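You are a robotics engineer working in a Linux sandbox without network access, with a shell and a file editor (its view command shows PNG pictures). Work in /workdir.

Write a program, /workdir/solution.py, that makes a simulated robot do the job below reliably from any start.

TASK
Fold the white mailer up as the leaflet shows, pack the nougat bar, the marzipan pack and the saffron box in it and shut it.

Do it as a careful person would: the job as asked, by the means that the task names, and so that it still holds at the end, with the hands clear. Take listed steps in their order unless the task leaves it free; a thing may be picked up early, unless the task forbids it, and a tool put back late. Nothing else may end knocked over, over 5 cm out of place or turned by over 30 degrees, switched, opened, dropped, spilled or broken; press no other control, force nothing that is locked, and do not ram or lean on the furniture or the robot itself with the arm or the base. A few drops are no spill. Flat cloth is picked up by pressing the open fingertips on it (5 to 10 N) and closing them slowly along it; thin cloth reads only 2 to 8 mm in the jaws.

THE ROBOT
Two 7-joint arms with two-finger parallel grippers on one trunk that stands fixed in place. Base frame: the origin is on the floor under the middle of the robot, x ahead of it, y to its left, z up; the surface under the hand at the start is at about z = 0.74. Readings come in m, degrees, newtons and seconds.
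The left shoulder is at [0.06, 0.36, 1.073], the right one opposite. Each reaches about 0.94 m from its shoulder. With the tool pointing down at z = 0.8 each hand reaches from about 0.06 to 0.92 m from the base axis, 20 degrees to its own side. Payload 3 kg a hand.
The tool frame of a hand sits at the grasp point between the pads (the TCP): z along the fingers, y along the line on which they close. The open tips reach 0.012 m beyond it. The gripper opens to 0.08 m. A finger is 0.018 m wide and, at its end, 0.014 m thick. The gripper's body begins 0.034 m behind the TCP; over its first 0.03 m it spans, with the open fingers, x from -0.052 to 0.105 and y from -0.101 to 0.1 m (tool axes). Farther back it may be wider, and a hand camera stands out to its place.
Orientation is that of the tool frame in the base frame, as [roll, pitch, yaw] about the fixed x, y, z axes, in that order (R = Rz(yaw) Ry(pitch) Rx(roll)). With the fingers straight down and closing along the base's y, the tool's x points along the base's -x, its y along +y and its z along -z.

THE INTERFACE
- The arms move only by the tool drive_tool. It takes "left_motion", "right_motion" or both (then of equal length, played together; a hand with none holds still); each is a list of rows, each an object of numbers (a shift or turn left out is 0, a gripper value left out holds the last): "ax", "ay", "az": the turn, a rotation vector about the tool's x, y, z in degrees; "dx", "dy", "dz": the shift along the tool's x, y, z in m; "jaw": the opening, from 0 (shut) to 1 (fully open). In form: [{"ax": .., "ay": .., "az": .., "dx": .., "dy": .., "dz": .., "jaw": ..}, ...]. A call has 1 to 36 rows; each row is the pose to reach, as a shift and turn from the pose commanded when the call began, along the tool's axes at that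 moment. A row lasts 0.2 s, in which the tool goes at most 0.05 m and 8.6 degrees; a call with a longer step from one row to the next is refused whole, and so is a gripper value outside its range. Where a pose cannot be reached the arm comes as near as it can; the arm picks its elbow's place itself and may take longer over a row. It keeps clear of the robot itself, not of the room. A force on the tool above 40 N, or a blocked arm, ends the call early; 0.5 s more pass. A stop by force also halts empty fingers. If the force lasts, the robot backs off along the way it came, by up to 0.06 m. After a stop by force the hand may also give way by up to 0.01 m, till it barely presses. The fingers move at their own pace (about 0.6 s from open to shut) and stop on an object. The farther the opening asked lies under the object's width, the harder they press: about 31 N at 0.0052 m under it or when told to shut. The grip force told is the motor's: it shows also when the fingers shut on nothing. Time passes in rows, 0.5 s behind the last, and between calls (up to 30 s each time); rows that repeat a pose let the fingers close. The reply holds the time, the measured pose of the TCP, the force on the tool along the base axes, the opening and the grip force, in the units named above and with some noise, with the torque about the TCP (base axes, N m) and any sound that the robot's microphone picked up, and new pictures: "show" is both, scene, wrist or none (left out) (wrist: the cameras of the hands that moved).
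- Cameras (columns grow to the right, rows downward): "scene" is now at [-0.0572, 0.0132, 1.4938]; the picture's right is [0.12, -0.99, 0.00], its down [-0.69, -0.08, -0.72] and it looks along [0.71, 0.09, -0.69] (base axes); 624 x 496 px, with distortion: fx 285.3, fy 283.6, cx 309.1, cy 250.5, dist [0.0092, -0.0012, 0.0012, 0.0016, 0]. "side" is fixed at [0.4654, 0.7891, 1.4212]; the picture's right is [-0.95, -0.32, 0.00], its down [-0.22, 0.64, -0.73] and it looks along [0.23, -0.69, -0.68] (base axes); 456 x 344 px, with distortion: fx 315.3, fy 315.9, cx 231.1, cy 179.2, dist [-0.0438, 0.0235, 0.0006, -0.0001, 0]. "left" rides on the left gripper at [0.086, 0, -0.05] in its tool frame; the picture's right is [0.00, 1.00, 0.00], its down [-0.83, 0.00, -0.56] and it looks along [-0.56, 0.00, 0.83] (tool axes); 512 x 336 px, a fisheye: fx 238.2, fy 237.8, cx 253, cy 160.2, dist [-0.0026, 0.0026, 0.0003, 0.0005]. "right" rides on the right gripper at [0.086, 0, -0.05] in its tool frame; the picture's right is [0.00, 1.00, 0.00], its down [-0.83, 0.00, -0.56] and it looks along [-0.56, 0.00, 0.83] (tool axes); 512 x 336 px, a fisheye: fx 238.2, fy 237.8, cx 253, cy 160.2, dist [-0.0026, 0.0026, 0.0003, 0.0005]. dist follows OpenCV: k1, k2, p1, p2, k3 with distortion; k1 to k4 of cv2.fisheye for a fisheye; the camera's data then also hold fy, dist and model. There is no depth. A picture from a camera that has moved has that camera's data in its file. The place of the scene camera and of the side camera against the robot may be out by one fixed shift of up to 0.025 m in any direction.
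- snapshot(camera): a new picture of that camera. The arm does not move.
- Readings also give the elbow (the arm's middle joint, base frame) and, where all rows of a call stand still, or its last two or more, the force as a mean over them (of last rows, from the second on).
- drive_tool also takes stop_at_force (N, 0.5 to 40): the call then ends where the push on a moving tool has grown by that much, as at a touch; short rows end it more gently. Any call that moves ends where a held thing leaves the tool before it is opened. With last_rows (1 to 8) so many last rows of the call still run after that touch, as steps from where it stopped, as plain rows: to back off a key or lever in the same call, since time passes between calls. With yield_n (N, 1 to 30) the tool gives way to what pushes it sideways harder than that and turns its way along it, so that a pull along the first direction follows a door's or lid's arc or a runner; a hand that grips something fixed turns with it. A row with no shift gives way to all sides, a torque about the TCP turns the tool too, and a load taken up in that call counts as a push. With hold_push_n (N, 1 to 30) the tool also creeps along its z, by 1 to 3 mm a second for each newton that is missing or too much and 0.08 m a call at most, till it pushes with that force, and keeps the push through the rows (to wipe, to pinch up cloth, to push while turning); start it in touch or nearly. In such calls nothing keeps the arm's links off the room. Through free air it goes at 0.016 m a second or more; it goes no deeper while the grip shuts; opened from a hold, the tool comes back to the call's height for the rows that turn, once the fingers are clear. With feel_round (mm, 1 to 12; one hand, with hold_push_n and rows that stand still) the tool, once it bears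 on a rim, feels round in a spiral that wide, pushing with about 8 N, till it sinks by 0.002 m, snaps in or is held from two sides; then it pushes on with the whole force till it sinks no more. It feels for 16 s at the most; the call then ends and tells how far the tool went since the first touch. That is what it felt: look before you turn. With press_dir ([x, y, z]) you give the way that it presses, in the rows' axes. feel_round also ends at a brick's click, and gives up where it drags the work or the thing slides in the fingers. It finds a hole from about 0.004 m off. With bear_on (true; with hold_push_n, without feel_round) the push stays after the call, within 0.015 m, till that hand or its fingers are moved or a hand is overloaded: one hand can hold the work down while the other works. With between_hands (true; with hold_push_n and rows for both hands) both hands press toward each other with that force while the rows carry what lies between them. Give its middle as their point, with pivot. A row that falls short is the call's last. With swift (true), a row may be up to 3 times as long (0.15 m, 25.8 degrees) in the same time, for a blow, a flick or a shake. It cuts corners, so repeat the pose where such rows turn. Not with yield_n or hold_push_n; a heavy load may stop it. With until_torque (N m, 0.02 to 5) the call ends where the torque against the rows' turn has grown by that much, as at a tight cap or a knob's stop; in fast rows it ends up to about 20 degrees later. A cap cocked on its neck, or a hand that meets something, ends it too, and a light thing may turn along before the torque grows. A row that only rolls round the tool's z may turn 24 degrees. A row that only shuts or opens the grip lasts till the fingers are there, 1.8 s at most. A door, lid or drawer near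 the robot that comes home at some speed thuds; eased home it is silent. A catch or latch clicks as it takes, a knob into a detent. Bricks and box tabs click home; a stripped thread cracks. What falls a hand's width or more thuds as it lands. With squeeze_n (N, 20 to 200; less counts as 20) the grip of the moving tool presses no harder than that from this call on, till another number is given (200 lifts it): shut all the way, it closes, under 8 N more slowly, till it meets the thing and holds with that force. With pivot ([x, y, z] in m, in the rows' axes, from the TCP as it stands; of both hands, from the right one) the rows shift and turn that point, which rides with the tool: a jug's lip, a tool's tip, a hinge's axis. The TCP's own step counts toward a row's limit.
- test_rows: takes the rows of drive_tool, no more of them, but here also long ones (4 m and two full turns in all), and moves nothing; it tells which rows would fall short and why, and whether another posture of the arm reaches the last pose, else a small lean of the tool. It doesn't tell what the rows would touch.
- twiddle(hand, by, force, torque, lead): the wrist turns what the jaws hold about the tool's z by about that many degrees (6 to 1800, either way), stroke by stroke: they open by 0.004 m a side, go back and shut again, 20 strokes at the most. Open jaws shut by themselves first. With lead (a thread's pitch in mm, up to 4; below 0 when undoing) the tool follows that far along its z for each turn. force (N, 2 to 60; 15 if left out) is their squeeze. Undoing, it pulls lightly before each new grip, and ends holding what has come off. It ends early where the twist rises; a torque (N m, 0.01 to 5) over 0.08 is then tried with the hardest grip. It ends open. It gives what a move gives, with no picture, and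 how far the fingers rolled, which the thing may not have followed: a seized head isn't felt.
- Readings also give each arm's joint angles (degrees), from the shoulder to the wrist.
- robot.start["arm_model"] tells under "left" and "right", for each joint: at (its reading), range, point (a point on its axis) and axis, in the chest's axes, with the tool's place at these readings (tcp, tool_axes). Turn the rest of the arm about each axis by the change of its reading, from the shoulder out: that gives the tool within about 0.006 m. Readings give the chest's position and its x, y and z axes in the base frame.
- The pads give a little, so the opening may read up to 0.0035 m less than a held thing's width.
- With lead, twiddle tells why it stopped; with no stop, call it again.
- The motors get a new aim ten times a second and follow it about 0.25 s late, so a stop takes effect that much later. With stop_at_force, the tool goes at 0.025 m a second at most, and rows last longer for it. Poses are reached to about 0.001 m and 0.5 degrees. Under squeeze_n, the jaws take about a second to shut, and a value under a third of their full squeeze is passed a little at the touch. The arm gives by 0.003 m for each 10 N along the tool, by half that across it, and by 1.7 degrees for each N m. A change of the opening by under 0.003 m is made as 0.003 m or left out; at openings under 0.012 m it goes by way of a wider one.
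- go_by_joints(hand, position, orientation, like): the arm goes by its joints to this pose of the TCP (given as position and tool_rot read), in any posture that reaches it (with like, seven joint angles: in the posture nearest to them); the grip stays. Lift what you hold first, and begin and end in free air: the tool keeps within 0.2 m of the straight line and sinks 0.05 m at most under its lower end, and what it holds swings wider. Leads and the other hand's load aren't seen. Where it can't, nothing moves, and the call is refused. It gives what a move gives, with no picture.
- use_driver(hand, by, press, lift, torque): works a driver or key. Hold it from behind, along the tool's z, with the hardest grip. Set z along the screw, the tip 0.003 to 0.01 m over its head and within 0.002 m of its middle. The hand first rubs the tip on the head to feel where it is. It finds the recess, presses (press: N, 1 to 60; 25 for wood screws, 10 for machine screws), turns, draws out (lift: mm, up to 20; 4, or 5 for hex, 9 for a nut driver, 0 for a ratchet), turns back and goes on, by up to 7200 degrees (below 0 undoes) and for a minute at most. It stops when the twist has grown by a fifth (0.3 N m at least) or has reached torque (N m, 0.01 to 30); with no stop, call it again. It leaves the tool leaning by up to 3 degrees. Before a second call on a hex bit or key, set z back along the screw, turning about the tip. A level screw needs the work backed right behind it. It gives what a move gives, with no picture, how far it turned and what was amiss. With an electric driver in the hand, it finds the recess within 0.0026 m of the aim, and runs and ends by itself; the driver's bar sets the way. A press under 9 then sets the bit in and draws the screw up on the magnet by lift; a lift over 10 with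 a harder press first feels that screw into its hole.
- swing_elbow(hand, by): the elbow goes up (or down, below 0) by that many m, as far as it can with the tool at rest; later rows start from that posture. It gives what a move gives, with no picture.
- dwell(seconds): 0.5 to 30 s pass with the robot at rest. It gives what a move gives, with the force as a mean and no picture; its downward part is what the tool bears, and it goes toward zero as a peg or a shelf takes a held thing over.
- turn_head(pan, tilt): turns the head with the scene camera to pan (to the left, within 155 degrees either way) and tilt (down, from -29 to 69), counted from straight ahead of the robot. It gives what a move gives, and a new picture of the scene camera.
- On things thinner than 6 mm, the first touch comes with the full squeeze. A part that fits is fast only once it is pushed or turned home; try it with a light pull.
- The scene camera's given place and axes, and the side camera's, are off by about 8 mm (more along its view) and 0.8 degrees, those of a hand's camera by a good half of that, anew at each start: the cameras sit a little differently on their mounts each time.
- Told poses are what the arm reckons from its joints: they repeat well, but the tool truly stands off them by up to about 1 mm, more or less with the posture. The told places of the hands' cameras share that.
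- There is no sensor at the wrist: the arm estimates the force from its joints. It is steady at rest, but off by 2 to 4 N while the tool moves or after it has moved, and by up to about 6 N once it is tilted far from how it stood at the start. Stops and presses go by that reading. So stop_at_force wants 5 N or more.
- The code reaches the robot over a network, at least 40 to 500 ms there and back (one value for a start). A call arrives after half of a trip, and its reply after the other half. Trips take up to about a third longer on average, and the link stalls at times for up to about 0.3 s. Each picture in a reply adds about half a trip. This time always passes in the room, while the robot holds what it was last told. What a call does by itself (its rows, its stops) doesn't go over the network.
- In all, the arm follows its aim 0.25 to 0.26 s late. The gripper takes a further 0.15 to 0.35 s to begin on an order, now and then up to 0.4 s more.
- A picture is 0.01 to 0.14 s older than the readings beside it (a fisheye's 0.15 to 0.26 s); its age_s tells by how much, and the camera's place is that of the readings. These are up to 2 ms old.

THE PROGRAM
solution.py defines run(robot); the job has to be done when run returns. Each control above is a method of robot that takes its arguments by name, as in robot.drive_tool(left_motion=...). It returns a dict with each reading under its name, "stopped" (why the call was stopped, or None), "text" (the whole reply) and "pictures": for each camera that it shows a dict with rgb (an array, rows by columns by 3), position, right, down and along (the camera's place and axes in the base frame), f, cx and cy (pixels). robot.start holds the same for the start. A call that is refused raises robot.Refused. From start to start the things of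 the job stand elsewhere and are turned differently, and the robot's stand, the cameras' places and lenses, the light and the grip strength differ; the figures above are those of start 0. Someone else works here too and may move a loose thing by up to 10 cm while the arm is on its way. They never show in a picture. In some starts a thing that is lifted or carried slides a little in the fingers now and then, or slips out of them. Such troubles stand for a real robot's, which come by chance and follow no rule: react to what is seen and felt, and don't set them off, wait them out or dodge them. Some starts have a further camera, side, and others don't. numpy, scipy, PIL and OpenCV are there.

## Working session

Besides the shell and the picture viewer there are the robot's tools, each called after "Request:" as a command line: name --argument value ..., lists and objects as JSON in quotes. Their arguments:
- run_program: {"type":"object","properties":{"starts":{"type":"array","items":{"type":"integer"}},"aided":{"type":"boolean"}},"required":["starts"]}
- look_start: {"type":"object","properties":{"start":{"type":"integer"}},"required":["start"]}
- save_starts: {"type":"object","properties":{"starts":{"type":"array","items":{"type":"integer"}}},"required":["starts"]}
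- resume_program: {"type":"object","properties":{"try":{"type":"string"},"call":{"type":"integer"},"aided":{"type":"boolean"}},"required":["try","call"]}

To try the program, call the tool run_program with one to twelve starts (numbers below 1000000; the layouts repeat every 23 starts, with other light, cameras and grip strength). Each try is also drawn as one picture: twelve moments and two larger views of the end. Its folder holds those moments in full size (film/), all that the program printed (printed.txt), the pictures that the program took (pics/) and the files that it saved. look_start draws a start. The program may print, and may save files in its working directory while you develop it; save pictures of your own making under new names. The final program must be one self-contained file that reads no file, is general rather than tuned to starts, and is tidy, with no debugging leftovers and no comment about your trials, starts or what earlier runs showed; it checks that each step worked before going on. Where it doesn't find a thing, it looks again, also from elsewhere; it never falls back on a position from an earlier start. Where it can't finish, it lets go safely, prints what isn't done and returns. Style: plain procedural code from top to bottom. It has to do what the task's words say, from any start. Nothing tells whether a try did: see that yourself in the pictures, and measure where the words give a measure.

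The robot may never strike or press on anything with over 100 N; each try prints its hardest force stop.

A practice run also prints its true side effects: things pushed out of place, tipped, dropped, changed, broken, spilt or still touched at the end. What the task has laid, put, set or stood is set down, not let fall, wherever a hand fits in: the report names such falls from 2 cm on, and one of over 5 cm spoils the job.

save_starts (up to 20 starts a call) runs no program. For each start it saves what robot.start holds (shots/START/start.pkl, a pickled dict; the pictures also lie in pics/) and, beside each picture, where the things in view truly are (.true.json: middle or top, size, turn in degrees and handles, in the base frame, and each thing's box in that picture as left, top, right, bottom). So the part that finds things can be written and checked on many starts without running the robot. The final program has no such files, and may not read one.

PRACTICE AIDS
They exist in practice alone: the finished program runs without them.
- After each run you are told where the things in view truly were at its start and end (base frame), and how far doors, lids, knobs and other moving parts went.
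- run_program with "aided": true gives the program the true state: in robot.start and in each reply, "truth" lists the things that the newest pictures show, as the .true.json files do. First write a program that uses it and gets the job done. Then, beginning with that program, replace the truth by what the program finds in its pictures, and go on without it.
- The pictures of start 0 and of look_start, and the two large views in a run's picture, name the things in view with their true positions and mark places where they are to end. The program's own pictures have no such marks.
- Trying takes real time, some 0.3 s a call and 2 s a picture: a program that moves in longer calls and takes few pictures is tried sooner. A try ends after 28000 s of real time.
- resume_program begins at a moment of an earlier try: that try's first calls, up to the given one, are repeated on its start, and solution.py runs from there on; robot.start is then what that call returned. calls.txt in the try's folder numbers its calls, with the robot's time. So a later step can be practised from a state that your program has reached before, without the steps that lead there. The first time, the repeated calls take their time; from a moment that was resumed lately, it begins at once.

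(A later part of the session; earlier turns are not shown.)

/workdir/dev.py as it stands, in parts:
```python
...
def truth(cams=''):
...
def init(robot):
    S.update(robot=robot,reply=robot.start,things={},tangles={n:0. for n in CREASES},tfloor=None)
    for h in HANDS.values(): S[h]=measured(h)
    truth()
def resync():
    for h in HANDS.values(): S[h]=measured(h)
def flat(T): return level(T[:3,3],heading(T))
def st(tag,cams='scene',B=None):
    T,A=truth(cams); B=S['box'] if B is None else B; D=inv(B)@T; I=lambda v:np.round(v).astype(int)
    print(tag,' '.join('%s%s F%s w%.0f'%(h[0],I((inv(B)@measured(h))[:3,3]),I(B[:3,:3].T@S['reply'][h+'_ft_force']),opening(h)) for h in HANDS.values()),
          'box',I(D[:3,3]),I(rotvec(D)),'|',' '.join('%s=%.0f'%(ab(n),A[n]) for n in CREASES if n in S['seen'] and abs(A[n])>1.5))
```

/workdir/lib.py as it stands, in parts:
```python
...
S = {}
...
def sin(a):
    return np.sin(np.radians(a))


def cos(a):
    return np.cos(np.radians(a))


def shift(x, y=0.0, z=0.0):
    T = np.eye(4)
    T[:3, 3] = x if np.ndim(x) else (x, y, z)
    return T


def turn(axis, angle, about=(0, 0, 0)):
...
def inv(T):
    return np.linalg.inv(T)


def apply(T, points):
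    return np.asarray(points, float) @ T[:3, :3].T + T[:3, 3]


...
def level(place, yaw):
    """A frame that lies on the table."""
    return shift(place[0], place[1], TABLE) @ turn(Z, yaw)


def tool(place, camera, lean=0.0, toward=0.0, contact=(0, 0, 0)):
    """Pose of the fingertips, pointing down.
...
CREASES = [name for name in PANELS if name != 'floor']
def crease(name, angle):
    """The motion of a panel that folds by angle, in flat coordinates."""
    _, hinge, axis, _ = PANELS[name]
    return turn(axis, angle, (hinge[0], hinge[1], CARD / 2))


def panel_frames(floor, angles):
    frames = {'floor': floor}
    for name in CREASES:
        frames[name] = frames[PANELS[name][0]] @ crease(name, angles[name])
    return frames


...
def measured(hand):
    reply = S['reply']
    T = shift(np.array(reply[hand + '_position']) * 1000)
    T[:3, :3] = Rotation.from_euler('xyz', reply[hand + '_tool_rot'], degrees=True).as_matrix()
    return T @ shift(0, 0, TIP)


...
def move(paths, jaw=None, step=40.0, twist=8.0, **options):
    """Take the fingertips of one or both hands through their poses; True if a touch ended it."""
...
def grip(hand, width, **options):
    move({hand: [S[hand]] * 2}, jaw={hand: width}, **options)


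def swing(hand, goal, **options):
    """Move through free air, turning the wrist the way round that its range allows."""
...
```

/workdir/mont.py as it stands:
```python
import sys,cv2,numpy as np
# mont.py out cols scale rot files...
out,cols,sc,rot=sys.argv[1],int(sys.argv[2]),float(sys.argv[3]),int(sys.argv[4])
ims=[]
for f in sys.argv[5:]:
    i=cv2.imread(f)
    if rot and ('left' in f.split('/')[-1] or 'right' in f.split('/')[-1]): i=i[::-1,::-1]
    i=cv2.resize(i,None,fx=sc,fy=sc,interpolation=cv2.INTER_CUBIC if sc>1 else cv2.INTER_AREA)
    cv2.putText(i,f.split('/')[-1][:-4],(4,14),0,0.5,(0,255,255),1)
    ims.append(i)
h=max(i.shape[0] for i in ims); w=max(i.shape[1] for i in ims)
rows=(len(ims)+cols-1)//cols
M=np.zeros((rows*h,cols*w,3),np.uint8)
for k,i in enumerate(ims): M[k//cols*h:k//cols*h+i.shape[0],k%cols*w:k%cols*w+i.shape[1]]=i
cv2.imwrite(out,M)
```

Request:
resume_program --try "039_start2" --call 43 --aided true

```text
start 2: the program crashed; ended at 55 s after 1 calls; force stops 0; side effects: parcel front is still touched; parcel saffron is still touched; picture: runs/040_start2/film.png
truly, at the start (base frame, m): white mailer middle [0.589, 0.194, 0.741], turned -89.0 degrees; nougat bar middle [0.673, -0.262, 0.754], turned -85.0 degrees; white mailer inside top [0.593, 0.194, 0.743], turned -89.0 degrees; marzipan pack middle [0.588, -0.269, 0.755], turned -85.0 degrees; saffron box middle [0.503, -0.277, 0.754], turned -85.0 degrees; goods tray middle [0.588, -0.269, 0.746], turned -85.0 degrees; white mailer front wall middle [0.5, 0.192, 0.741], turned to 0.0 degrees (shut 90.0, open 0.0); white mailer right outer wall middle [0.592, 0.062, 0.741], turned to -0.0 degrees (shut 90.0, open 0.0); white mailer right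 front ear middle [0.503, 0.072, 0.741], turned to -0.0 degrees (shut 90.0, open 0.0); white mailer back wall middle [0.68, 0.196, 0.741], turned to -0.0 degrees (shut 90.0, open 0.0); white mailer right wall top middle [0.593, 0.026, 0.741], turned to 0.0 degrees (shut 90.0, open 0.0); white mailer right back ear middle [0.681, 0.076, 0.741], turned to 0.0 degrees (shut 90.0, open 0.0); white mailer left outer wall middle [0.587, 0.326, 0.741], turned to -0.0 degrees (shut 90.0, open 0.0); white mailer left front ear middle [0.498, 0.313, 0.741], turned to -0.0 degrees (shut 90.0, open 0.0); white mailer right inner wall middle [0.594, -0.011, 0.741], turned to 0.0 degrees (shut 90.0, open 0.0); white mailer left back ear middle [0.676, 0.316, 0.741], turned to 0.0 degrees (shut 90.0, open 0.0)
truly, at the end (base frame, m): white mailer middle [0.574, 0.079, 0.883], turned -20.0 degrees; nougat bar middle [0.677, -0.262, 0.754], turned -85.0 degrees; white mailer inside top [0.575, 0.081, 0.886], turned -20.0 degrees; marzipan pack middle [0.593, -0.269, 0.755], turned -85.0 degrees; saffron box middle [0.509, -0.276, 0.754], turned -85.0 degrees; white mailer front wall middle [0.544, -0.002, 0.866], turned to 28.9 degrees (shut 90.0, open 0.0); white mailer right front ear middle [0.658, -0.042, 0.867], turned to 0.0 degrees (shut 90.0, open 0.0); white mailer right outer wall middle [0.698, 0.033, 0.885], turned to 0.2 degrees (shut 90.0, open 0.0); white mailer left front ear middle [0.432, 0.041, 0.865], turned to 0.0 degrees (shut 90.0, open 0.0); white mailer right wall top middle [0.732, 0.02, 0.885], turned to -0.0 degrees (shut 90.0, open 0.0); white mailer left lid wing middle [0.522, 0.264, 0.967], turned to 0.0 degrees (shut 90.0, open 0.0); white mailer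 right inner wall middle [0.766, 0.008, 0.885], turned to -0.0 degrees (shut 90.0, open 0.0); white mailer back wall middle [0.601, 0.155, 0.922], turned to 9.2 degrees (shut 90.0, open 0.0); white mailer left outer wall middle [0.45, 0.124, 0.882], turned to 0.0 degrees (shut 90.0, open 0.0); white mailer right back ear middle [0.714, 0.112, 0.922], turned to 0.0 degrees (shut 90.0, open 0.0); white mailer left wall top middle [0.415, 0.137, 0.882], turned to -0.0 degrees (shut 90.0, open 0.0)
truly, parts that move: white mailer front wall turns from 90 (shut) to 0 (open) degrees: 0 at the start, 0 to 124.9 on the way, 28.9 at the end; white mailer right outer wall turns from 90 (shut) to 0 (open) degrees: -0 at the start, -0 to 0.2 on the way, 0.2 at the end; white mailer right front ear turns from 90 (shut) to 0 (open) degrees: -0 at the start, -0 to -0 on the way, 0 at the end; white mailer back wall turns from 90 (shut) to 0 (open) degrees: -0 at the start, -0 to 10 on the way, 9.2 at the end; white mailer right wall top turns from 90 (shut) to 0 (open) degrees: 0 at the start, 0 to 0 on the way, -0 at the end; white mailer right back ear turns from 90 (shut) to 0 (open) degrees: 0 at the start, 0 to 0 on the way, 0 at the end; white mailer left outer wall turns from 90 (shut) to 0 (open) degrees: -0 at the start, -0 to -0 on the way, 0 at the end; white mailer left front ear turns from 90 (shut) to 0 (open) degrees: -0 at the start, -0 to -0 on the way, 0 at the end
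Traceback (most recent call last):
  File "solution.py", line 233, in run
    move({h:[FR(60,0,40,0,0)['front']@GA,FR(120,25,30,0,0)['front']@GA]},step=15,twist=5); st('air',h+' scene side left')
    ~~~~^^^^^^^^^^^^^^^^^^^^^^^^^^^^^^^^^^^^^^^^^^^^^^^^^^^^^^^^^^^^^^^^^^^^^^^^^^^^^^^^^
  File "solution.py", line 164, in move
    raise Trouble(short[0] if short else reply['stopped'])
<run_path>.Trouble: stopped in row 14 (right hand): the arm was blocked (hand on something outside); the commanded pose is now the measured one
```

```bash
cd /workdir; ls runs/040_start2/film; python mont.py m.png 2 1 0 $(ls runs/040_start2/film/* | tail -4)
```

```text
00_38s.png
01_38s.png
02_45s.png
03_45s.png
04_45s.png
05_51s.png
06_51s.png
07_52s.png
08_52s.png
09_52s.png
10_55s.png
11_55s.png
```

View /workdir/m.png

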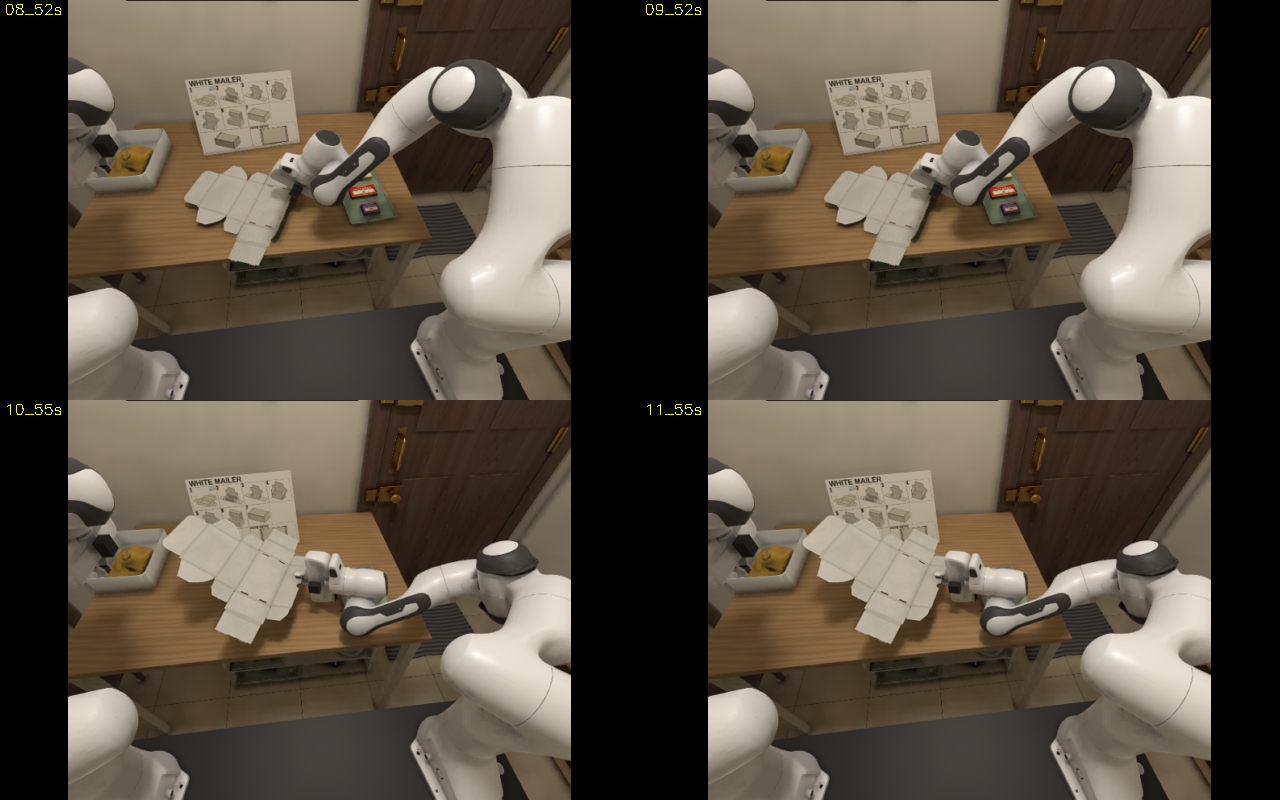

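```bash
cd /workdir
cat > t.py <<'E'
def run(robot):
    init(robot); h,g='right','left'
    GA=tool((41.5,-97.1,1.5),0,90,-90); GB=shift(-105,193,1.5)@tool((0,0,0),-135,90,135)
    B=S['box']=level((570,80),-20)
    def FR(hh,e,F,b,L):
        A={n:0 for n in CREASES}; A.update(front=F,back=b,lid=L); return panel_frames(B@shift(0,0,hh)@turn(X,e,(0,-56.5,1.5)),A)
    def W(t,z): return B@tool((-105-.707*t,191.5+.707*t,z),-135,30,135,(0,40,0))
    move({h:FR(-1,0,60,0,0)['front']@GA})
    swing(g,W(45,90),jaw={g:80}); move({g:W(45,25)}); move({g:W(45,9.5)},step=5); move({g:W(22,9.5)},step=5); st('under',g)
    K0=(0,20,80,25,0); G=FR(*K0)['wing',-1]@GB
    move({g:G},step=10,twist=4); st('around','scene left'); grip(g,0,squeeze_n=40); st('pinched','left scene')
    print(inv(GB)@inv(panel_frames(*truth('scene'))['wing',-1])@measured(g))
    def go(*ks):
        Fs=[FR(*k) for k in ks]; move({h:[F['front']@GA for F in Fs],g:[F['wing',-1]@GB for F in Fs]},step=15,twist=5)
    def lin(a,b,n): return [np.array(a)+(np.array(b)-np.array(a))*(i+1)/n for i in range(n)]
    K=[K0,(0,0,64,70,-15),(0,0,64,110,-55),(0,0,64,135,-75),(0,0,64,145,-85),(0,0,64,152,-90),(0,0,64,85,-43)]
    for a,b in zip(K,K[1:]):
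        go(*lin(a,b,int(abs(a[3]-b[3])/5)+1)); st(str(b),'scene side left')
    grip(g,30); move({g:S[g]@shift(0,0,-70)}); st('free','scene left')
E
./mk
```

```text
(no output)
```

Request:
resume_program --try "039_start2" --call 43 --aided true

```text
start 2: the program ran to its end; ended at 81 s after 41 calls; force stops 0; side effects: parcel front is still touched; picture: runs/041_start2/film.png
truly, at the start (base frame, m): white mailer middle [0.589, 0.194, 0.741], turned -89.0 degrees; nougat bar middle [0.673, -0.262, 0.754], turned -85.0 degrees; white mailer inside top [0.593, 0.194, 0.743], turned -89.0 degrees; marzipan pack middle [0.588, -0.269, 0.755], turned -85.0 degrees; saffron box middle [0.503, -0.277, 0.754], turned -85.0 degrees; goods tray middle [0.588, -0.269, 0.746], turned -85.0 degrees; white mailer front wall middle [0.5, 0.192, 0.741], turned to 0.0 degrees (shut 90.0, open 0.0); white mailer right outer wall middle [0.592, 0.062, 0.741], turned to -0.0 degrees (shut 90.0, open 0.0); white mailer right front ear middle [0.503, 0.072, 0.741], turned to -0.0 degrees (shut 90.0, open 0.0); white mailer back wall middle [0.68, 0.196, 0.741], turned to -0.0 degrees (shut 90.0, open 0.0); white mailer right wall top middle [0.593, 0.026, 0.741], turned to 0.0 degrees (shut 90.0, open 0.0); white mailer right back ear middle [0.681, 0.076, 0.741], turned to 0.0 degrees (shut 90.0, open 0.0); white mailer left outer wall middle [0.587, 0.326, 0.741], turned to -0.0 degrees (shut 90.0, open 0.0); white mailer left front ear middle [0.498, 0.313, 0.741], turned to -0.0 degrees (shut 90.0, open 0.0); white mailer right inner wall middle [0.594, -0.011, 0.741], turned to 0.0 degrees (shut 90.0, open 0.0); white mailer left back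 ear middle [0.676, 0.316, 0.741], turned to 0.0 degrees (shut 90.0, open 0.0)
truly, at the end (base frame, m): white mailer middle [0.573, 0.08, 0.741], turned -20.0 degrees; nougat bar middle [0.673, -0.262, 0.754], turned -85.0 degrees; white mailer inside top [0.574, 0.084, 0.743], turned -20.0 degrees; marzipan pack middle [0.588, -0.269, 0.755], turned -85.0 degrees; saffron box middle [0.503, -0.277, 0.754], turned -85.0 degrees; white mailer front wall middle [0.549, 0.013, 0.771], turned to 63.7 degrees (shut 90.0, open 0.0); white mailer right front ear middle [0.662, -0.027, 0.77], turned to 0.4 degrees (shut 90.0, open 0.0); white mailer left lid wing middle [0.513, 0.242, 0.829], turned to 0.9 degrees (shut 90.0, open 0.0); white mailer right outer wall middle [0.697, 0.035, 0.742], turned to 0.3 degrees (shut 90.0, open 0.0); white mailer back wall middle [0.597, 0.146, 0.772], turned to 66.5 degrees (shut 90.0, open 0.0); white mailer left back ear middle [0.484, 0.186, 0.771], turned to -1.0 degrees (shut 90.0, open 0.0); white mailer right wall top middle [0.732, 0.023, 0.742], turned to 0.0 degrees (shut 90.0, open 0.0); white mailer left front ear middle [0.436, 0.054, 0.77], turned to 0.0 degrees (shut 90.0, open 0.0); white mailer right back ear middle [0.71, 0.105, 0.771], turned to -1.0 degrees (shut 90.0, open 0.0); white mailer tuck flap middle [0.643, 0.274, 0.87], turned to 0.5 degrees (shut 90.0, open 0.0); white mailer lid middle [0.618, 0.204, 0.829], turned to -38.2 degrees (shut 90.0, open 0.0)
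truly, parts that move: white mailer front wall turns from 90 (shut) to 0 (open) degrees: 0 at the start, 0 to 83.1 on the way, 63.7 at the end; white mailer right outer wall turns from 90 (shut) to 0 (open) degrees: -0 at the start, -0 to 2.4 on the way, 0.3 at the end; white mailer right front ear turns from 90 (shut) to 0 (open) degrees: -0 at the start, -0.2 to 0.4 on the way, 0.4 at the end; white mailer back wall turns from 90 (shut) to 0 (open) degrees: -0 at the start, -0 to 142.1 on the way, 66.5 at the end; white mailer right wall top turns from 90 (shut) to 0 (open) degrees: 0 at the start, 0 to 0 on the way, 0 at the end; white mailer right back ear turns from 90 (shut) to 0 (open) degrees: 0 at the start, -1 to 0 on the way, -1 at the end; white mailer left outer wall turns from 90 (shut) to 0 (open) degrees: -0 at the start, -0 to 0.7 on the way, 0 at the end; white mailer left front ear turns from 90 (shut) to 0 (open) degrees: -0 at the start, -0 to -0 on the way, 0 at the end
under l[-97 182  29] F[0 2 0] w80 r[ 42 -77  37] F[ 0 -2  8] w3 box [3 1 0] [0 0 0] | FW=59 BW=9
around l[-105  147  136] F[ 0  1 -3] w80 r[ 42 -77  37] F[ 0 -1  7] w3 box [ 4 -1 17] [18  0  0] | FW=77 BW=14 lW=2 rO=2
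pinched l[-106  146  136] F[1 0 0] w3 r[ 42 -77  37] F[-1 -2  7] w3 box [ 3 -3 23] [24  0  0] | FW=83 BW=16 L=4 rO=2
[[ 1.  -0.  -0.   7.3]
 [ 0.   1.   0.   0. ]
 [ 0.  -0.   1.  -0.4]
 [ 0.   0.   0.   1. ]]
(0, 0, 64, 70, -15) l[-107  123  122] F[-1  8  1] w3 r[ 43 -76  38] F[ 1 -5  7] w3 box [ 4 -1  4] [4 0 0] | FW=68 BW=55 L=-2
(0, 0, 64, 110, -55) l[-108   77  123] F[-4  8  4] w3 r[ 43 -76  39] F[ 1 -8 10] w3 box [ 3 -2  0] [0 0 1] | FW=65 BW=99 L=-41
(0, 0, 64, 135, -75) l[-108   45  110] F[-2  3  6] w3 r[ 43 -76  38] F[ 2 -7 10] w3 box [ 3 -2  0] [0 0 1] | FW=65 BW=127 L=-67
(0, 0, 64, 145, -85) l[-107   37  102] F[-3  4 10] w3 r[ 43 -76  38] F[ 1 -6  8] w3 box [ 3 -2  0] [0 0 1] | FW=65 BW=137 L=-78 lBE=-2
(0, 0, 64, 152, -90) l[-107   33   99] F[-3  8 19] w3 r[ 43 -76  38] F[ 2 -6  8] w3 box [ 3 -2  0] [0 0 1] | FW=65 BW=142 L=-81 lBE=-9 lW=-2
(0, 0, 64, 85, -43) l[-107  114  114] F[-1  1 -2] w3 r[ 43 -74  38] F[ 0 -3  5] w3 box [3 1 1] [1 0 0] | FW=65 BW=81 L=-40
free l[-155  151  147] F[2 0 1] w30 r[ 42 -74  38] F[ 0 -2  4] w3 box [3 1 0] [0 0 0] | FW=64 BW=66 L=-38
```

```bash
cd /workdir; cp t.py t041.py
tail -n 2 runs/041_start2/calls.txt
cat > t.py <<'E'
def run(robot):
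    init(robot); h,g='right','left'; s=-1
    B=S['box']=level((573,80),-20)
    def P(a,u=68,tilt=15,up=0,z=-1,roll=0):
        return B@shift(0,0,z)@turn(Y,roll,(s*98.2,0,0))@crease('front',a)@shift(u,-99-up,1.5)@turn(Z,tilt)@tool((0,0,0),0,90,-90)
    move({g:S[g]@shift(0,0,-60)},jaw={g:0}); resync()
    grip(h,20); move({h:P(65,z=0)},step=10); grip(h,0,squeeze_n=40); move({h:[P(a) for a in range(70,91,5)]}); st('hold')
    def K(o,v,z,cam,lean): return B@tool((s*o,v,z),cam,lean,cam)
    k0=K(146,94,22,180,33)
    swing(g,K(220,94,170,180,33)); move({g:k0@shift(0,0,-50)}); move({g:k0},step=10); st('k0','left scene')
    for i,k in enumerate([(142,52,22,180,33),(128,34,24,195,30),(112,20,28,235,15),(90,14,28,270,0),(72,31,28,270,0),(72,42,28,270,0)]):
        move({g:K(*k)},step=8,twist=6); st('k%d'%(i+1),'left scene')
    move({g:[K(75,20,28,270,0),K(75,15,90,270,0)]},step=10); st('kfree','left scene')
    move({g:[K(140,-40,110,230,10),K(135,-80,90,180,20)]}); move({g:K(135,-80,34,180,20)},step=10)
    for i,k in enumerate([(133,-45),(112,-28),(88,-22),(68,-26)]):
        move({g:K(*k,34,180,20)},step=8); st('f%d'%(i+1),'left scene')
    move({g:[K(70,-18,34,180,20),K(70,-15,90,180,20)]},step=10); move({g:K(200,0,170,180,20)}); st('ffree','left scene')
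E
./mk
```

```text
83 81.0 s snapshot
84 81.1 s snapshot
```

Request:
resume_program --try "041_start2" --call 84 --aided true

```text
start 2: the program ran to its end; ended at 122 s after 50 calls; force stops 0; side effects: parcel front is still touched; picture: runs/042_start2/film.png
truly, at the start (base frame, m): white mailer middle [0.589, 0.194, 0.741], turned -89.0 degrees; nougat bar middle [0.673, -0.262, 0.754], turned -85.0 degrees; white mailer inside top [0.593, 0.194, 0.743], turned -89.0 degrees; marzipan pack middle [0.588, -0.269, 0.755], turned -85.0 degrees; saffron box middle [0.503, -0.277, 0.754], turned -85.0 degrees; goods tray middle [0.588, -0.269, 0.746], turned -85.0 degrees; white mailer front wall middle [0.5, 0.192, 0.741], turned to 0.0 degrees (shut 90.0, open 0.0); white mailer right outer wall middle [0.592, 0.062, 0.741], turned to -0.0 degrees (shut 90.0, open 0.0); white mailer right front ear middle [0.503, 0.072, 0.741], turned to -0.0 degrees (shut 90.0, open 0.0); white mailer back wall middle [0.68, 0.196, 0.741], turned to -0.0 degrees (shut 90.0, open 0.0); white mailer right wall top middle [0.593, 0.026, 0.741], turned to 0.0 degrees (shut 90.0, open 0.0); white mailer right back ear middle [0.681, 0.076, 0.741], turned to 0.0 degrees (shut 90.0, open 0.0); white mailer left outer wall middle [0.587, 0.326, 0.741], turned to -0.0 degrees (shut 90.0, open 0.0); white mailer left front ear middle [0.498, 0.313, 0.741], turned to -0.0 degrees (shut 90.0, open 0.0); white mailer right inner wall middle [0.594, -0.011, 0.741], turned to 0.0 degrees (shut 90.0, open 0.0); white mailer left back ear middle [0.676, 0.316, 0.741], turned to 0.0 degrees (shut 90.0, open 0.0)
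truly, at the end (base frame, m): white mailer middle [0.573, 0.081, 0.742], turned -20.0 degrees; nougat bar middle [0.673, -0.262, 0.754], turned -85.0 degrees; white mailer inside top [0.575, 0.085, 0.743], turned -20.0 degrees; marzipan pack middle [0.588, -0.269, 0.755], turned -85.0 degrees; saffron box middle [0.503, -0.277, 0.754], turned -85.0 degrees; white mailer right front ear middle [0.666, -0.013, 0.774], turned to 0.4 degrees (shut 90.0, open 0.0); white mailer front wall middle [0.554, 0.028, 0.775], turned to 89.7 degrees (shut 90.0, open 0.0); white mailer right outer wall middle [0.697, 0.036, 0.742], turned to 0.2 degrees (shut 90.0, open 0.0); white mailer right wall top middle [0.732, 0.023, 0.742], turned to 0.0 degrees (shut 90.0, open 0.0); white mailer right back ear middle [0.713, 0.112, 0.766], turned to -1.0 degrees (shut 90.0, open 0.0); white mailer back wall middle [0.6, 0.154, 0.768], turned to 51.7 degrees (shut 90.0, open 0.0); white mailer right inner wall middle [0.766, 0.01, 0.742], turned to -0.0 degrees (shut 90.0, open 0.0); white mailer left front ear middle [0.471, 0.086, 0.774], turned to 82.9 degrees (shut 90.0, open 0.0); white mailer left inner wall middle [0.381, 0.153, 0.742], turned to -0.0 degrees (shut 90.0, open 0.0); white mailer left wall top middle [0.415, 0.14, 0.742], turned to -0.0 degrees (shut 90.0, open 0.0); white mailer left back ear middle [0.499, 0.17, 0.782], turned to 77.6 degrees (shut 90.0, open 0.0)
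truly, parts that move: white mailer front wall turns from 90 (shut) to 0 (open) degrees: 0 at the start, 0 to 90.2 on the way, 89.7 at the end; white mailer right outer wall turns from 90 (shut) to 0 (open) degrees: -0 at the start, -0 to 2.4 on the way, 0.2 at the end; white mailer right front ear turns from 90 (shut) to 0 (open) degrees: -0 at the start, -0.2 to 0.4 on the way, 0.4 at the end; white mailer back wall turns from 90 (shut) to 0 (open) degrees: -0 at the start, -0 to 142.1 on the way, 51.7 at the end; white mailer right wall top turns from 90 (shut) to 0 (open) degrees: 0 at the start, 0 to 0 on the way, 0 at the end; white mailer right back ear turns from 90 (shut) to 0 (open) degrees: 0 at the start, -1 to 0 on the way, -1 at the end; white mailer left outer wall turns from 90 (shut) to 0 (open) degrees: -0 at the start, -0 to 0.7 on the way, 0.3 at the end; white mailer left front ear turns from 90 (shut) to 0 (open) degrees: -0 at the start, -0 to 161.5 on the way, 82.9 at the end
hold l[-200  181  176] F[ 0  1 -1] w0 r[ 68 -56  42] F[ 0 -1  1] w3 box [1 1 0] [0 0 0] | FW=90 BW=63 L=-38
k0 l[-146   95   22] F[2 2 0] w0 r[ 68 -56  42] F[ 0 -1  1] w3 box [1 2 0] [0 0 0] | FW=90 BW=63
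k1 l[-141   53   22] F[2 3 0] w0 r[ 68 -56  42] F[ 1 -2  0] w3 box [-1  0  0] [0 0 0] | FW=90 lBE=29
k2 l[-127   34   24] F[1 0 1] w0 r[ 68 -56  42] F[ 0 -1  0] w3 box [0 0 0] [0 0 0] | FW=90 lBE=63
k3 l[-112   21   29] F[-2  0  0] w0 r[ 68 -56  42] F[1 0 0] w3 box [1 2 0] [ 0  0 -1] | FW=90 BW=72 lBE=90
k4 l[-89  15  29] F[-1  1 -1] w0 r[ 68 -56  42] F[ 1 -1  0] w3 box [1 2 0] [ 0  0 -1] | FW=90 BW=70 lBE=114
k5 l[-72  31  28] F[-1 -1 -1] w0 r[ 68 -56  42] F[ 1 -1  0] w3 box [1 2 0] [ 0  0 -1] | FW=90 BW=60 L=-38 lBE=141
k6 l[-71  42  29] F[ 2 -1 -1] w0 r[ 68 -56  42] F[ 0 -1  0] w3 box [1 3 0] [ 0  0 -1] | FW=89 BW=50 L=-38 lBE=148
kfree l[-74  16  90] F[ 1  1 -1] w0 r[ 68 -56  42] F[ 0 -1  0] w3 box [1 2 0] [ 0  0 -1] | FW=90 BW=49 lBE=78
f1 l[-132  -45   35] F[ 0 -3  0] w0 r[ 67 -56  42] F[-1  1  1] w3 box [2 5 0] [ 0  0 -3] | FW=89 lFE=28 lBE=78
f2 l[-111  -28   34] F[-1 -2  0] w0 r[ 68 -56  42] F[0 0 2] w3 box [3 4 0] [ 0  0 -2] | FW=89 lFE=76 lBE=78
f3 l[-88 -21  34] F[-3  0 -2] w0 r[ 69 -56  42] F[ 1 -1  1] w3 box [2 2 0] [ 0  0 -1] | FW=89 BW=51 lFE=132 lBE=78
f4 l[-67 -24  35] F[-1  2  0] w0 r[ 68 -56  41] F[ 0 -2  0] w3 box [0 1 0] [0 0 0] | FW=90 BW=51 lFE=162 lBE=78
ffree l[-200    1  170] F[ 0  0 -2] w0 r[ 67 -56  42] F[ 2 -1  2] w3 box [0 1 0] [0 0 0] | FW=90 BW=52 lFE=83 lBE=78
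```

```bash
cd /workdir; cp t.py t042.py
tail -n 2 runs/042_start2/calls.txt
cat > t.py <<'E'
def run(robot):
    init(robot); h,g='right','left'; s=-1
    B=S['box']=level((573,80),-20)
    def P(a,u=68,tilt=15,up=0,z=-1,roll=0):
        return B@shift(0,0,z)@turn(Y,roll,(s*98.2,0,0))@crease('front',a)@shift(u,-99-up,1.5)@turn(Z,tilt)@tool((0,0,0),0,90,-90)
    move({g:B@tool((-200,250,300),180)})
    move({h:[P(90,roll=s*r,z=0) for r in range(5,61,5)]}); st('roll','scene right')
    move({h:[P(90,roll=s*r,z=0) for r in range(55,-1,-5)]+[P(90)]}); st('back','scene right')
    p0=truth('scene')[1]['outer',s]
    def C(p,lean=20,d=18,dr=0): return B@tool((s*(98.2+138*cos(p)+dr),0,1.5+138*sin(p)),270,lean,180,(0,-14,-d))
    swing(g,shift(0,0,80)@C(p0,dr=20)); move({g:C(p0,dr=20)},step=10)
    move({g:[C(p) for p in np.linspace(p0,55,6)]},step=10); st('55','left scene')
    move({g:[C(p,15) for p in np.linspace(60,90,6)]},step=10); st('90','left scene')
    def D(o,z,w=50,lean=15): return B@tool((s*o,0,z),270,lean,180,(0,-w/2-7,0))
    move({g:D(107,118)},jaw={g:50}); st('open','left scene')
    for ps in([105,120,135],[150,165,180]):
        move({g:[D(95+50*cos(p)+7*sin(p)**2*0,71+50*sin(p)) for p in ps]},step=10); st(str(ps[-1]),'left scene')
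    move({g:D(56,50,lean=8)},step=8); st('down','left scene')
    move({g:B@tool((s*88,0,45),270)},jaw={g:35},step=4); st('35','left scene')
    move({g:B@tool((s*92,0,29),270)},jaw={g:25},step=4); st('25','left scene')
    move({g:B@tool((s*94,0,27),270)},jaw={g:15},step=4); st('15','left scene')
    grip(g,0,squeeze_n=25); print(S['reply']['text'][-200:]); st('shut','left scene')
    grip(g,40); st('open','left scene')
E
./mk
```

```text
133 122.0 s snapshot
134 122.1 s snapshot
```

Request:
resume_program --try "042_start2" --call 134 --aided true

```text
start 2: the program crashed; ended at 154 s after 32 calls; force stops 1, the hardest at 44 N; side effects: parcel front is still touched; parcel left side is still touched; parcel left inner is still touched; picture: runs/043_start2/film.png
truly, at the start (base frame, m): white mailer middle [0.589, 0.194, 0.741], turned -89.0 degrees; nougat bar middle [0.673, -0.262, 0.754], turned -85.0 degrees; white mailer inside top [0.593, 0.194, 0.743], turned -89.0 degrees; marzipan pack middle [0.588, -0.269, 0.755], turned -85.0 degrees; saffron box middle [0.503, -0.277, 0.754], turned -85.0 degrees; goods tray middle [0.588, -0.269, 0.746], turned -85.0 degrees; white mailer front wall middle [0.5, 0.192, 0.741], turned to 0.0 degrees (shut 90.0, open 0.0); white mailer right outer wall middle [0.592, 0.062, 0.741], turned to -0.0 degrees (shut 90.0, open 0.0); white mailer right front ear middle [0.503, 0.072, 0.741], turned to -0.0 degrees (shut 90.0, open 0.0); white mailer back wall middle [0.68, 0.196, 0.741], turned to -0.0 degrees (shut 90.0, open 0.0); white mailer right wall top middle [0.593, 0.026, 0.741], turned to 0.0 degrees (shut 90.0, open 0.0); white mailer right back ear middle [0.681, 0.076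, 0.741], turned to 0.0 degrees (shut 90.0, open 0.0); white mailer left outer wall middle [0.587, 0.326, 0.741], turned to -0.0 degrees (shut 90.0, open 0.0); white mailer left front ear middle [0.498, 0.313, 0.741], turned to -0.0 degrees (shut 90.0, open 0.0); white mailer right inner wall middle [0.594, -0.011, 0.741], turned to 0.0 degrees (shut 90.0, open 0.0); white mailer left back ear middle [0.676, 0.316, 0.741], turned to 0.0 degrees (shut 90.0, open 0.0)
truly, at the end (base frame, m): white mailer middle [0.571, 0.081, 0.742], turned -20.0 degrees; nougat bar middle [0.673, -0.262, 0.754], turned -85.0 degrees; white mailer inside top [0.573, 0.085, 0.743], turned -20.0 degrees; marzipan pack middle [0.588, -0.269, 0.755], turned -85.0 degrees; saffron box middle [0.503, -0.277, 0.754], turned -85.0 degrees; white mailer left inner wall middle [0.503, 0.106, 0.793], turned to 107.9 degrees (shut 90.0, open 0.0); white mailer left wall top middle [0.479, 0.115, 0.812], turned to 25.2 degrees (shut 90.0, open 0.0); white mailer left outer wall middle [0.478, 0.115, 0.775], turned to 88.7 degrees (shut 90.0, open 0.0); white mailer left front ear middle [0.471, 0.084, 0.774], turned to 89.4 degrees (shut 90.0, open 0.0); white mailer right front ear middle [0.665, -0.012, 0.774], turned to 0.3 degrees (shut 90.0, open 0.0); white mailer left back ear middle [0.499, 0.163, 0.782], turned to 88.7 degrees (shut 90.0, open 0.0); white mailer front wall middle [0.552, 0.028, 0.775], turned to 89.7 degrees (shut 90.0, open 0.0); white mailer right outer wall middle [0.696, 0.037, 0.742], turned to 0.6 degrees (shut 90.0, open 0.0); white mailer back wall middle [0.597, 0.151, 0.77], turned to 58.1 degrees (shut 90.0, open 0.0); white mailer right wall top middle [0.73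, 0.024, 0.742], turned to 0.7 degrees (shut 90.0, open 0.0); white mailer right back ear middle [0.709, 0.11, 0.769], turned to -0.7 degrees (shut 90.0, open 0.0)
truly, parts that move: white mailer front wall turns from 90 (shut) to 0 (open) degrees: 0 at the start, 0 to 90.2 on the way, 89.7 at the end; white mailer right outer wall turns from 90 (shut) to 0 (open) degrees: -0 at the start, -0 to 2.4 on the way, 0.6 at the end; white mailer right front ear turns from 90 (shut) to 0 (open) degrees: -0 at the start, -0 to 0.4 on the way, 0.3 at the end; white mailer back wall turns from 90 (shut) to 0 (open) degrees: -0 at the start, -0 to 72.5 on the way, 58.1 at the end; white mailer right wall top turns from 90 (shut) to 0 (open) degrees: 0 at the start, 0 to 0.7 on the way, 0.7 at the end; white mailer right back ear turns from 90 (shut) to 0 (open) degrees: 0 at the start, -1 to 0 on the way, -0.7 at the end; white mailer left outer wall turns from 90 (shut) to 0 (open) degrees: -0 at the start, -0 to 90.4 on the way, 88.7 at the end; white mailer left front ear turns from 90 (shut) to 0 (open) degrees: -0 at the start, -0 to 161.5 on the way, 89.4 at the end
roll l[-200  249  301] F[-1  1 -2] w0 r[-52 -56 166] F[1 0 0] w3 box [-53   2  85] [ -2 -57  -1] | FW=87 BW=56 lFE=85 lO=56
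back l[-200  249  301] F[ 0  1 -1] w0 r[ 69 -56  43] F[ 0 -1  2] w3 box [-2  0  5] [0 3 0] | FW=90 BW=56 lFE=82 lBE=77 lO=22 rO=2
55 l[-185   -1   94] F[-3  2  0] w0 r[ 69 -56  43] F[0 0 1] w3 box [-2  1  4] [-1  2  0] | FW=89 BW=56 lFE=86 lBE=77 lO=50 lT=6 lI=5 rO=2
90 l[-107    0  119] F[-1 -1  0] w0 r[ 69 -56  43] F[ 0 -1  0] w3 box [-1  1  4] [-1  2  0] | FW=89 BW=57 lFE=89 lBE=87 lO=86 lT=7 lI=6 rO=2
open l[-138    0  110] F[-2  2  0] w50 r[ 69 -56  43] F[1 0 1] w3 box [-2  1  4] [-1  2  0] | FW=89 BW=57 lFE=89 lBE=87 lO=85 lT=5 lI=4 rO=2
135 l[-90   0  99] F[-2  0  0] w50 r[ 69 -56  43] F[ 3 -2  1] w3 box [-1  1  4] [-1  2  0] | FW=89 BW=57 lFE=90 lBE=93 lO=90 lT=41 lI=12 rO=2
180 l[-76   0  65] F[-2  1  4] w50 r[ 69 -57  42] F[ 1  0 -2] w3 box [1 0 1] [-1  0  0] | FW=89 BW=57 lFE=90 lBE=95 lO=90 lT=51 lI=44
down l[-86   0  49] F[ 1 -1  8] w50 r[ 68 -56  42] F[-1  0 -3] w3 box [0 1 0] [0 0 0] | FW=90 BW=57 lFE=90 lBE=90 lO=89 lT=30 lI=94
35 l[-85  -1  50] F[ 4 -1  6] w38 r[ 66 -56  41] F[-4  0 -2] w3 box [-2  1  0] [0 0 0] | FW=90 BW=57 lFE=89 lBE=88 lO=88 lT=26 lI=103
Traceback (most recent call last):
  File "solution.py", line 246, in run
    move({g:B@tool((s*92,0,29),270)},jaw={g:25},step=4); st('25','left scene')
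    ~~~~^^^^^^^^^^^^^^^^^^^^^^^^^^^^^^^^^^^^^^^^^^^^^^^
  File "solution.py", line 164, in move
    raise Trouble(short[0] if short else reply['stopped'])
<run_path>.Trouble: stopped in row 5 (left hand): the force on the tool passed its limit at 44 N (the readings are from after the stop); the commanded pose is now the measured one
```

```bash
cd /workdir; cp t.py t043.py
cat > t.py <<'E'
def run(robot):
    init(robot); h,g='right','left'; s=-1
    B=S['box']=level((572,80),-20)
    def P(a,u=68,tilt=15,r=42,z=-1,roll=0,e=0):
        return B@shift(0,0,z)@turn(Y,roll,(s*98.2,0,0))@crease('front',a)@shift(u,-56.5-r,1.5)@turn(Z,tilt)@tool((0,0,0),0,90,-90)
    move({h:[P(a,40,0,41) for a in range(70,123,4)]})
    def Q(a,lean,w,r=41): return B@tool(apply(crease('front',a),(40,-56.5-r,0))-Z,0,lean,90,(0,w/2,0))
    for w,l,a in((13,32,124),(22,20,125),(34,0,126)):
        move({h:[Q(a,l,w)]*2},jaw={h:w}); st('w%d'%w,'scene')
    move({h:[Q(a,0,34,r) for a,r in((128,46),(131,51),(134,55))]},step=5); st('134',h)
    for a in (140,145,150,154):
        move({h:Q(a,0,34,55)},step=2); st(str(a),h)
    move({h:[Q(a,0,34,55) for a in(140,130,120,110,100)]+[shift(0,0,25)@Q(85,0,34,55)]},step=8); st('rel',h+' scene')
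    robot.dwell(seconds=10); st('10s',h+' scene')
    B=S['box']=flat(S['tfloor']); a=S['tangles']['front']
    move({h:P(a,r=80)}); move({h:P(a,z=0)},step=10); grip(h,0,squeeze_n=40); move({h:P(80)}); st('regrip')
    GB=shift(-105,193,1.5)@tool((0,0,0),-135,90,135)
    def FR(e,b,L):
        A={n:0 for n in CREASES}; A.update(back=b,lid=L); return panel_frames(B@turn(X,e,(0,-56.5,1.5)),A)
    def W(t,z): return B@tool((-105-.707*t,191.5+.707*t,z),-135,30,135,(0,40,0))
    swing(g,W(45,90),jaw={g:80}); move({g:W(45,25)}); move({g:W(45,9.5)},step=5); move({g:W(22,9.5)},step=5)
    K0=(22,18,3); move({g:FR(*K0)['wing',-1]@GB},step=10,twist=4); grip(g,0,squeeze_n=40); st('pinched','left scene')
    GB=inv(panel_frames(*truth('scene'))['wing',-1])@measured(g)
    def lin(a,b,n): return [np.array(a)+(np.array(b)-np.array(a))*(i+1)/n for i in range(n)]
    K=[K0,(0,60,-10),(0,105,-55),(0,132,-88),(0,70,-43)]
    for a,b in zip(K,K[1:]):
        move({g:[FR(*k)['wing',-1]@GB for k in lin(a,b,int(abs(a[1]-b[1])/5)+1)]},step=15,twist=5); st(str(b),'scene left')
    grip(g,30); move({g:S[g]@shift(0,0,-70)}); move({g:S[g]@shift(0,0,-60)},jaw={g:0}); move({h:P(90)}); st('free','scene left')
    def K(o,v,z,cam,lean): return B@tool((s*o,v,z),cam,lean,cam)
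    k0=K(146,94,22,180,33)
    swing(g,K(220,94,170,180,33)); move({g:k0@shift(0,0,-50)}); move({g:k0},step=10)
    move({g:[K(*k) for k in [(142,52,22,180,33),(128,34,24,195,30),(112,20,28,235,15),(90,14,28,270,0),(72,31,28,270,0),(70,44,28,270,0)]]},step=8,twist=6); st('k','left scene')
    move({g:[K(75,20,28,270,0),K(75,15,90,270,0)]},step=10)
    move({g:[K(140,-40,110,230,10),K(135,-80,90,180,20)]}); move({g:K(135,-80,34,180,20)},step=10)
    move({g:[K(*k,34,180,20) for k in [(133,-45),(112,-28),(88,-22),(68,-26)]]},step=8)
    move({g:[K(70,-18,34,180,20),K(70,-15,90,180,20)]},step=10); move({g:[K(200,0,170,180,20),B@tool((-200,250,300),180)]}); st('ears','left scene')
    move({h:[P(90,roll=s*r,z=0) for r in list(range(5,61,5))+list(range(55,-1,-5))]+[P(90)]}); st('rolled','scene right left')
E
./mk
```

```text
(no output)
```

Request:
resume_program --try "039_start2" --call 43 --aided true

```text
start 2: the program crashed; ended at 142 s after 67 calls; force stops 0; side effects: parcel front is still touched; picture: runs/044_start2/film.png
truly, at the start (base frame, m): white mailer middle [0.589, 0.194, 0.741], turned -89.0 degrees; nougat bar middle [0.673, -0.262, 0.754], turned -85.0 degrees; white mailer inside top [0.593, 0.194, 0.743], turned -89.0 degrees; marzipan pack middle [0.588, -0.269, 0.755], turned -85.0 degrees; saffron box middle [0.503, -0.277, 0.754], turned -85.0 degrees; goods tray middle [0.588, -0.269, 0.746], turned -85.0 degrees; white mailer front wall middle [0.5, 0.192, 0.741], turned to 0.0 degrees (shut 90.0, open 0.0); white mailer right outer wall middle [0.592, 0.062, 0.741], turned to -0.0 degrees (shut 90.0, open 0.0); white mailer right front ear middle [0.503, 0.072, 0.741], turned to -0.0 degrees (shut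 90.0, open 0.0); white mailer back wall middle [0.68, 0.196, 0.741], turned to -0.0 degrees (shut 90.0, open 0.0); white mailer right wall top middle [0.593, 0.026, 0.741], turned to 0.0 degrees (shut 90.0, open 0.0); white mailer right back ear middle [0.681, 0.076, 0.741], turned to 0.0 degrees (shut 90.0, open 0.0); white mailer left outer wall middle [0.587, 0.326, 0.741], turned to -0.0 degrees (shut 90.0, open 0.0); white mailer left front ear middle [0.498, 0.313, 0.741], turned to -0.0 degrees (shut 90.0, open 0.0); white mailer right inner wall middle [0.594, -0.011, 0.741], turned to 0.0 degrees (shut 90.0, open 0.0); white mailer left back ear middle [0.676, 0.316, 0.741], turned to 0.0 degrees (shut 90.0, open 0.0)
truly, at the end (base frame, m): white mailer middle [0.591, 0.125, 0.748], turned -20.0 degrees; nougat bar middle [0.673, -0.262, 0.754], turned -85.0 degrees; white mailer inside top [0.593, 0.129, 0.749], turned -20.0 degrees; marzipan pack middle [0.588, -0.269, 0.755], turned -85.0 degrees; saffron box middle [0.503, -0.277, 0.754], turned -85.0 degrees; white mailer right front ear middle [0.683, 0.031, 0.787], turned to 0.0 degrees (shut 90.0, open 0.0); white mailer front wall middle [0.571, 0.073, 0.784], turned to 87.2 degrees (shut 90.0, open 0.0); white mailer right outer wall middle [0.715, 0.08, 0.752], turned to -0.4 degrees (shut 90.0, open 0.0); white mailer right wall top middle [0.75, 0.067, 0.753], turned to -0.0 degrees (shut 90.0, open 0.0); white mailer right inner wall middle [0.784, 0.055, 0.754], turned to -0.0 degrees (shut 90.0, open 0.0); white mailer right back ear middle [0.734, 0.167, 0.752], turned to 0.0 degrees (shut 90.0, open 0.0); white mailer left front ear middle [0.49, 0.129, 0.78], turned to 90.0 degrees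 (shut 90.0, open 0.0); white mailer back wall middle [0.622, 0.21, 0.748], turned to 8.5 degrees (shut 90.0, open 0.0); white mailer left inner wall middle [0.399, 0.196, 0.746], turned to 0.3 degrees (shut 90.0, open 0.0); white mailer left wall top middle [0.433, 0.183, 0.745], turned to 1.2 degrees (shut 90.0, open 0.0); white mailer left outer wall middle [0.467, 0.171, 0.745], turned to 1.9 degrees (shut 90.0, open 0.0)
truly, parts that move: white mailer front wall turns from 90 (shut) to 0 (open) degrees: 0 at the start, 0 to 122.7 on the way, 87.2 at the end; white mailer right outer wall turns from 90 (shut) to 0 (open) degrees: -0 at the start, -0.4 to 0.1 on the way, -0.4 at the end; white mailer right front ear turns from 90 (shut) to 0 (open) degrees: -0 at the start, -0 to -0 on the way, 0 at the end; white mailer back wall turns from 90 (shut) to 0 (open) degrees: -0 at the start, -0 to 9.4 on the way, 8.5 at the end; white mailer right wall top turns from 90 (shut) to 0 (open) degrees: 0 at the start, 0 to 0 on the way, -0 at the end; white mailer right back ear turns from 90 (shut) to 0 (open) degrees: 0 at the start, 0 to 0 on the way, 0 at the end; white mailer left outer wall turns from 90 (shut) to 0 (open) degrees: -0 at the start, -0 to 2.6 on the way, 1.9 at the end; white mailer left front ear turns from 90 (shut) to 0 (open) degrees: -0 at the start, -1.3 to 165.9 on the way, 90 at the end
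0] F[2 1 0] w0 r[ 41 -16  32] F[ 0 -1  0] w34 box [ 1 47  7] [-7  0  1] | FW=65 BW=8
134 l[-231  278  310] F[2 1 0] w0 r[40 -2 38] F[-1  0  0] w34 box [ 1 50  9] [-8  0  2] | FW=65 BW=9
140 l[-231  278  310] F[ 2  2 -1] w0 r[40  3 34] F[1 0 0] w34 box [ 1 54  7] [-8  0  2] | FW=65 BW=9
145 l[-231  278  310] F[ 1  2 -1] w0 r[40  5 30] F[ 0 -1  0] w34 box [ 1 57  6] [-6  0  2] | FW=65 BW=9
150 l[-231  278  310] F[1 2 0] w0 r[41  8 27] F[ 0 -1  0] w34 box [ 0 60  5] [-5  0  3] | FW=65 BW=9
154 l[-231  278  310] F[1 2 0] w0 r[40  9 23] F[0 0 0] w34 box [ 0 64  3] [-3  0  3] | FW=65 BW=9
rel l[-231  278  310] F[1 1 0] w0 r[ 40 -45  78] F[ 0 -1  1] w34 box [ 1 48  8] [-8  0  0] | FW=62 BW=9
10s l[-231  278  310] F[1 1 0] w0 r[ 40 -45  78] F[ 0 -1  1] w34 box [ 1 48  8] [-8  0  0] | FW=62 BW=9
regrip l[-232  229  310] F[2 2 0] w0 r[ 69 -63  39] F[ 0 -1  0] w3 box [ 2 -2  6] [-5  0  0] | FW=75 BW=9
pinched l[-106  151  134] F[0 3 0] w0 r[ 69 -63  39] F[ 2 -1  0] w3 box [ 1 -2  6] [-6  0  0] | FW=74 BW=9
(0, 60, -10) l[-112   18  168] F[1 2 1] w0 r[ 69 -63  39] F[0 0 0] w3 box [ 1 -2  6] [-6  0  0] | FW=74 BW=9
(0, 105, -55) l[-112  -33  174] F[ 1  1 -1] w0 r[ 69 -63  39] F[0 1 0] w3 box [ 1 -2  6] [-6  0  0] | FW=74 BW=9
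(0, 132, -88) l[-112  -50  166] F[1 1 0] w0 r[ 69 -63  40] F[ 0 -1  0] w3 box [ 1 -2  6] [-6  0  0] | FW=74 BW=9
(0, 70, -43) l[-112   55  192] F[ 1  0 -1] w0 r[ 69 -63  40] F[ 1 -1  0] w3 box [ 1 -2  6] [-6  0  0] | FW=74 BW=9
free l[-204   92  275] F[ 0  1 -1] w0 r[ 68 -57  40] F[ 0 -2  0] w3 box [1 0 6] [-6  0  0] | FW=84 BW=9
k l[-71  44  27] F[1 2 0] w0 r[ 68 -56  40] F[-1  0  0] w3 box [3 1 7] [-1 -3  0] | FW=90 BW=8 lO=3
Traceback (most recent call last):
  File "solution.py", line 262, in run
    move({g:[K(70,-18,34,180,20),K(70,-15,90,180,20)]},step=10); move({g:[K(200,0,170,180,20),B@tool((-200,250,300),180)]}); st('ears','left scene')
                                                                 ~~~~^^^^^^^^^^^^^^^^^^^^^^^^^^^^^^^^^^^^^^^^^^^^^^^^^^^^^^
  File "solution.py", line 164, in move
    raise Trouble(short[0] if short else reply['stopped'])
<run_path>.Trouble: left hand out of reach, approached as far as the arm can: row 5 (row 5: joint 6, 7 at its end (1 is at the shoulder); short by 0.012 m and 1.0 degrees)
```

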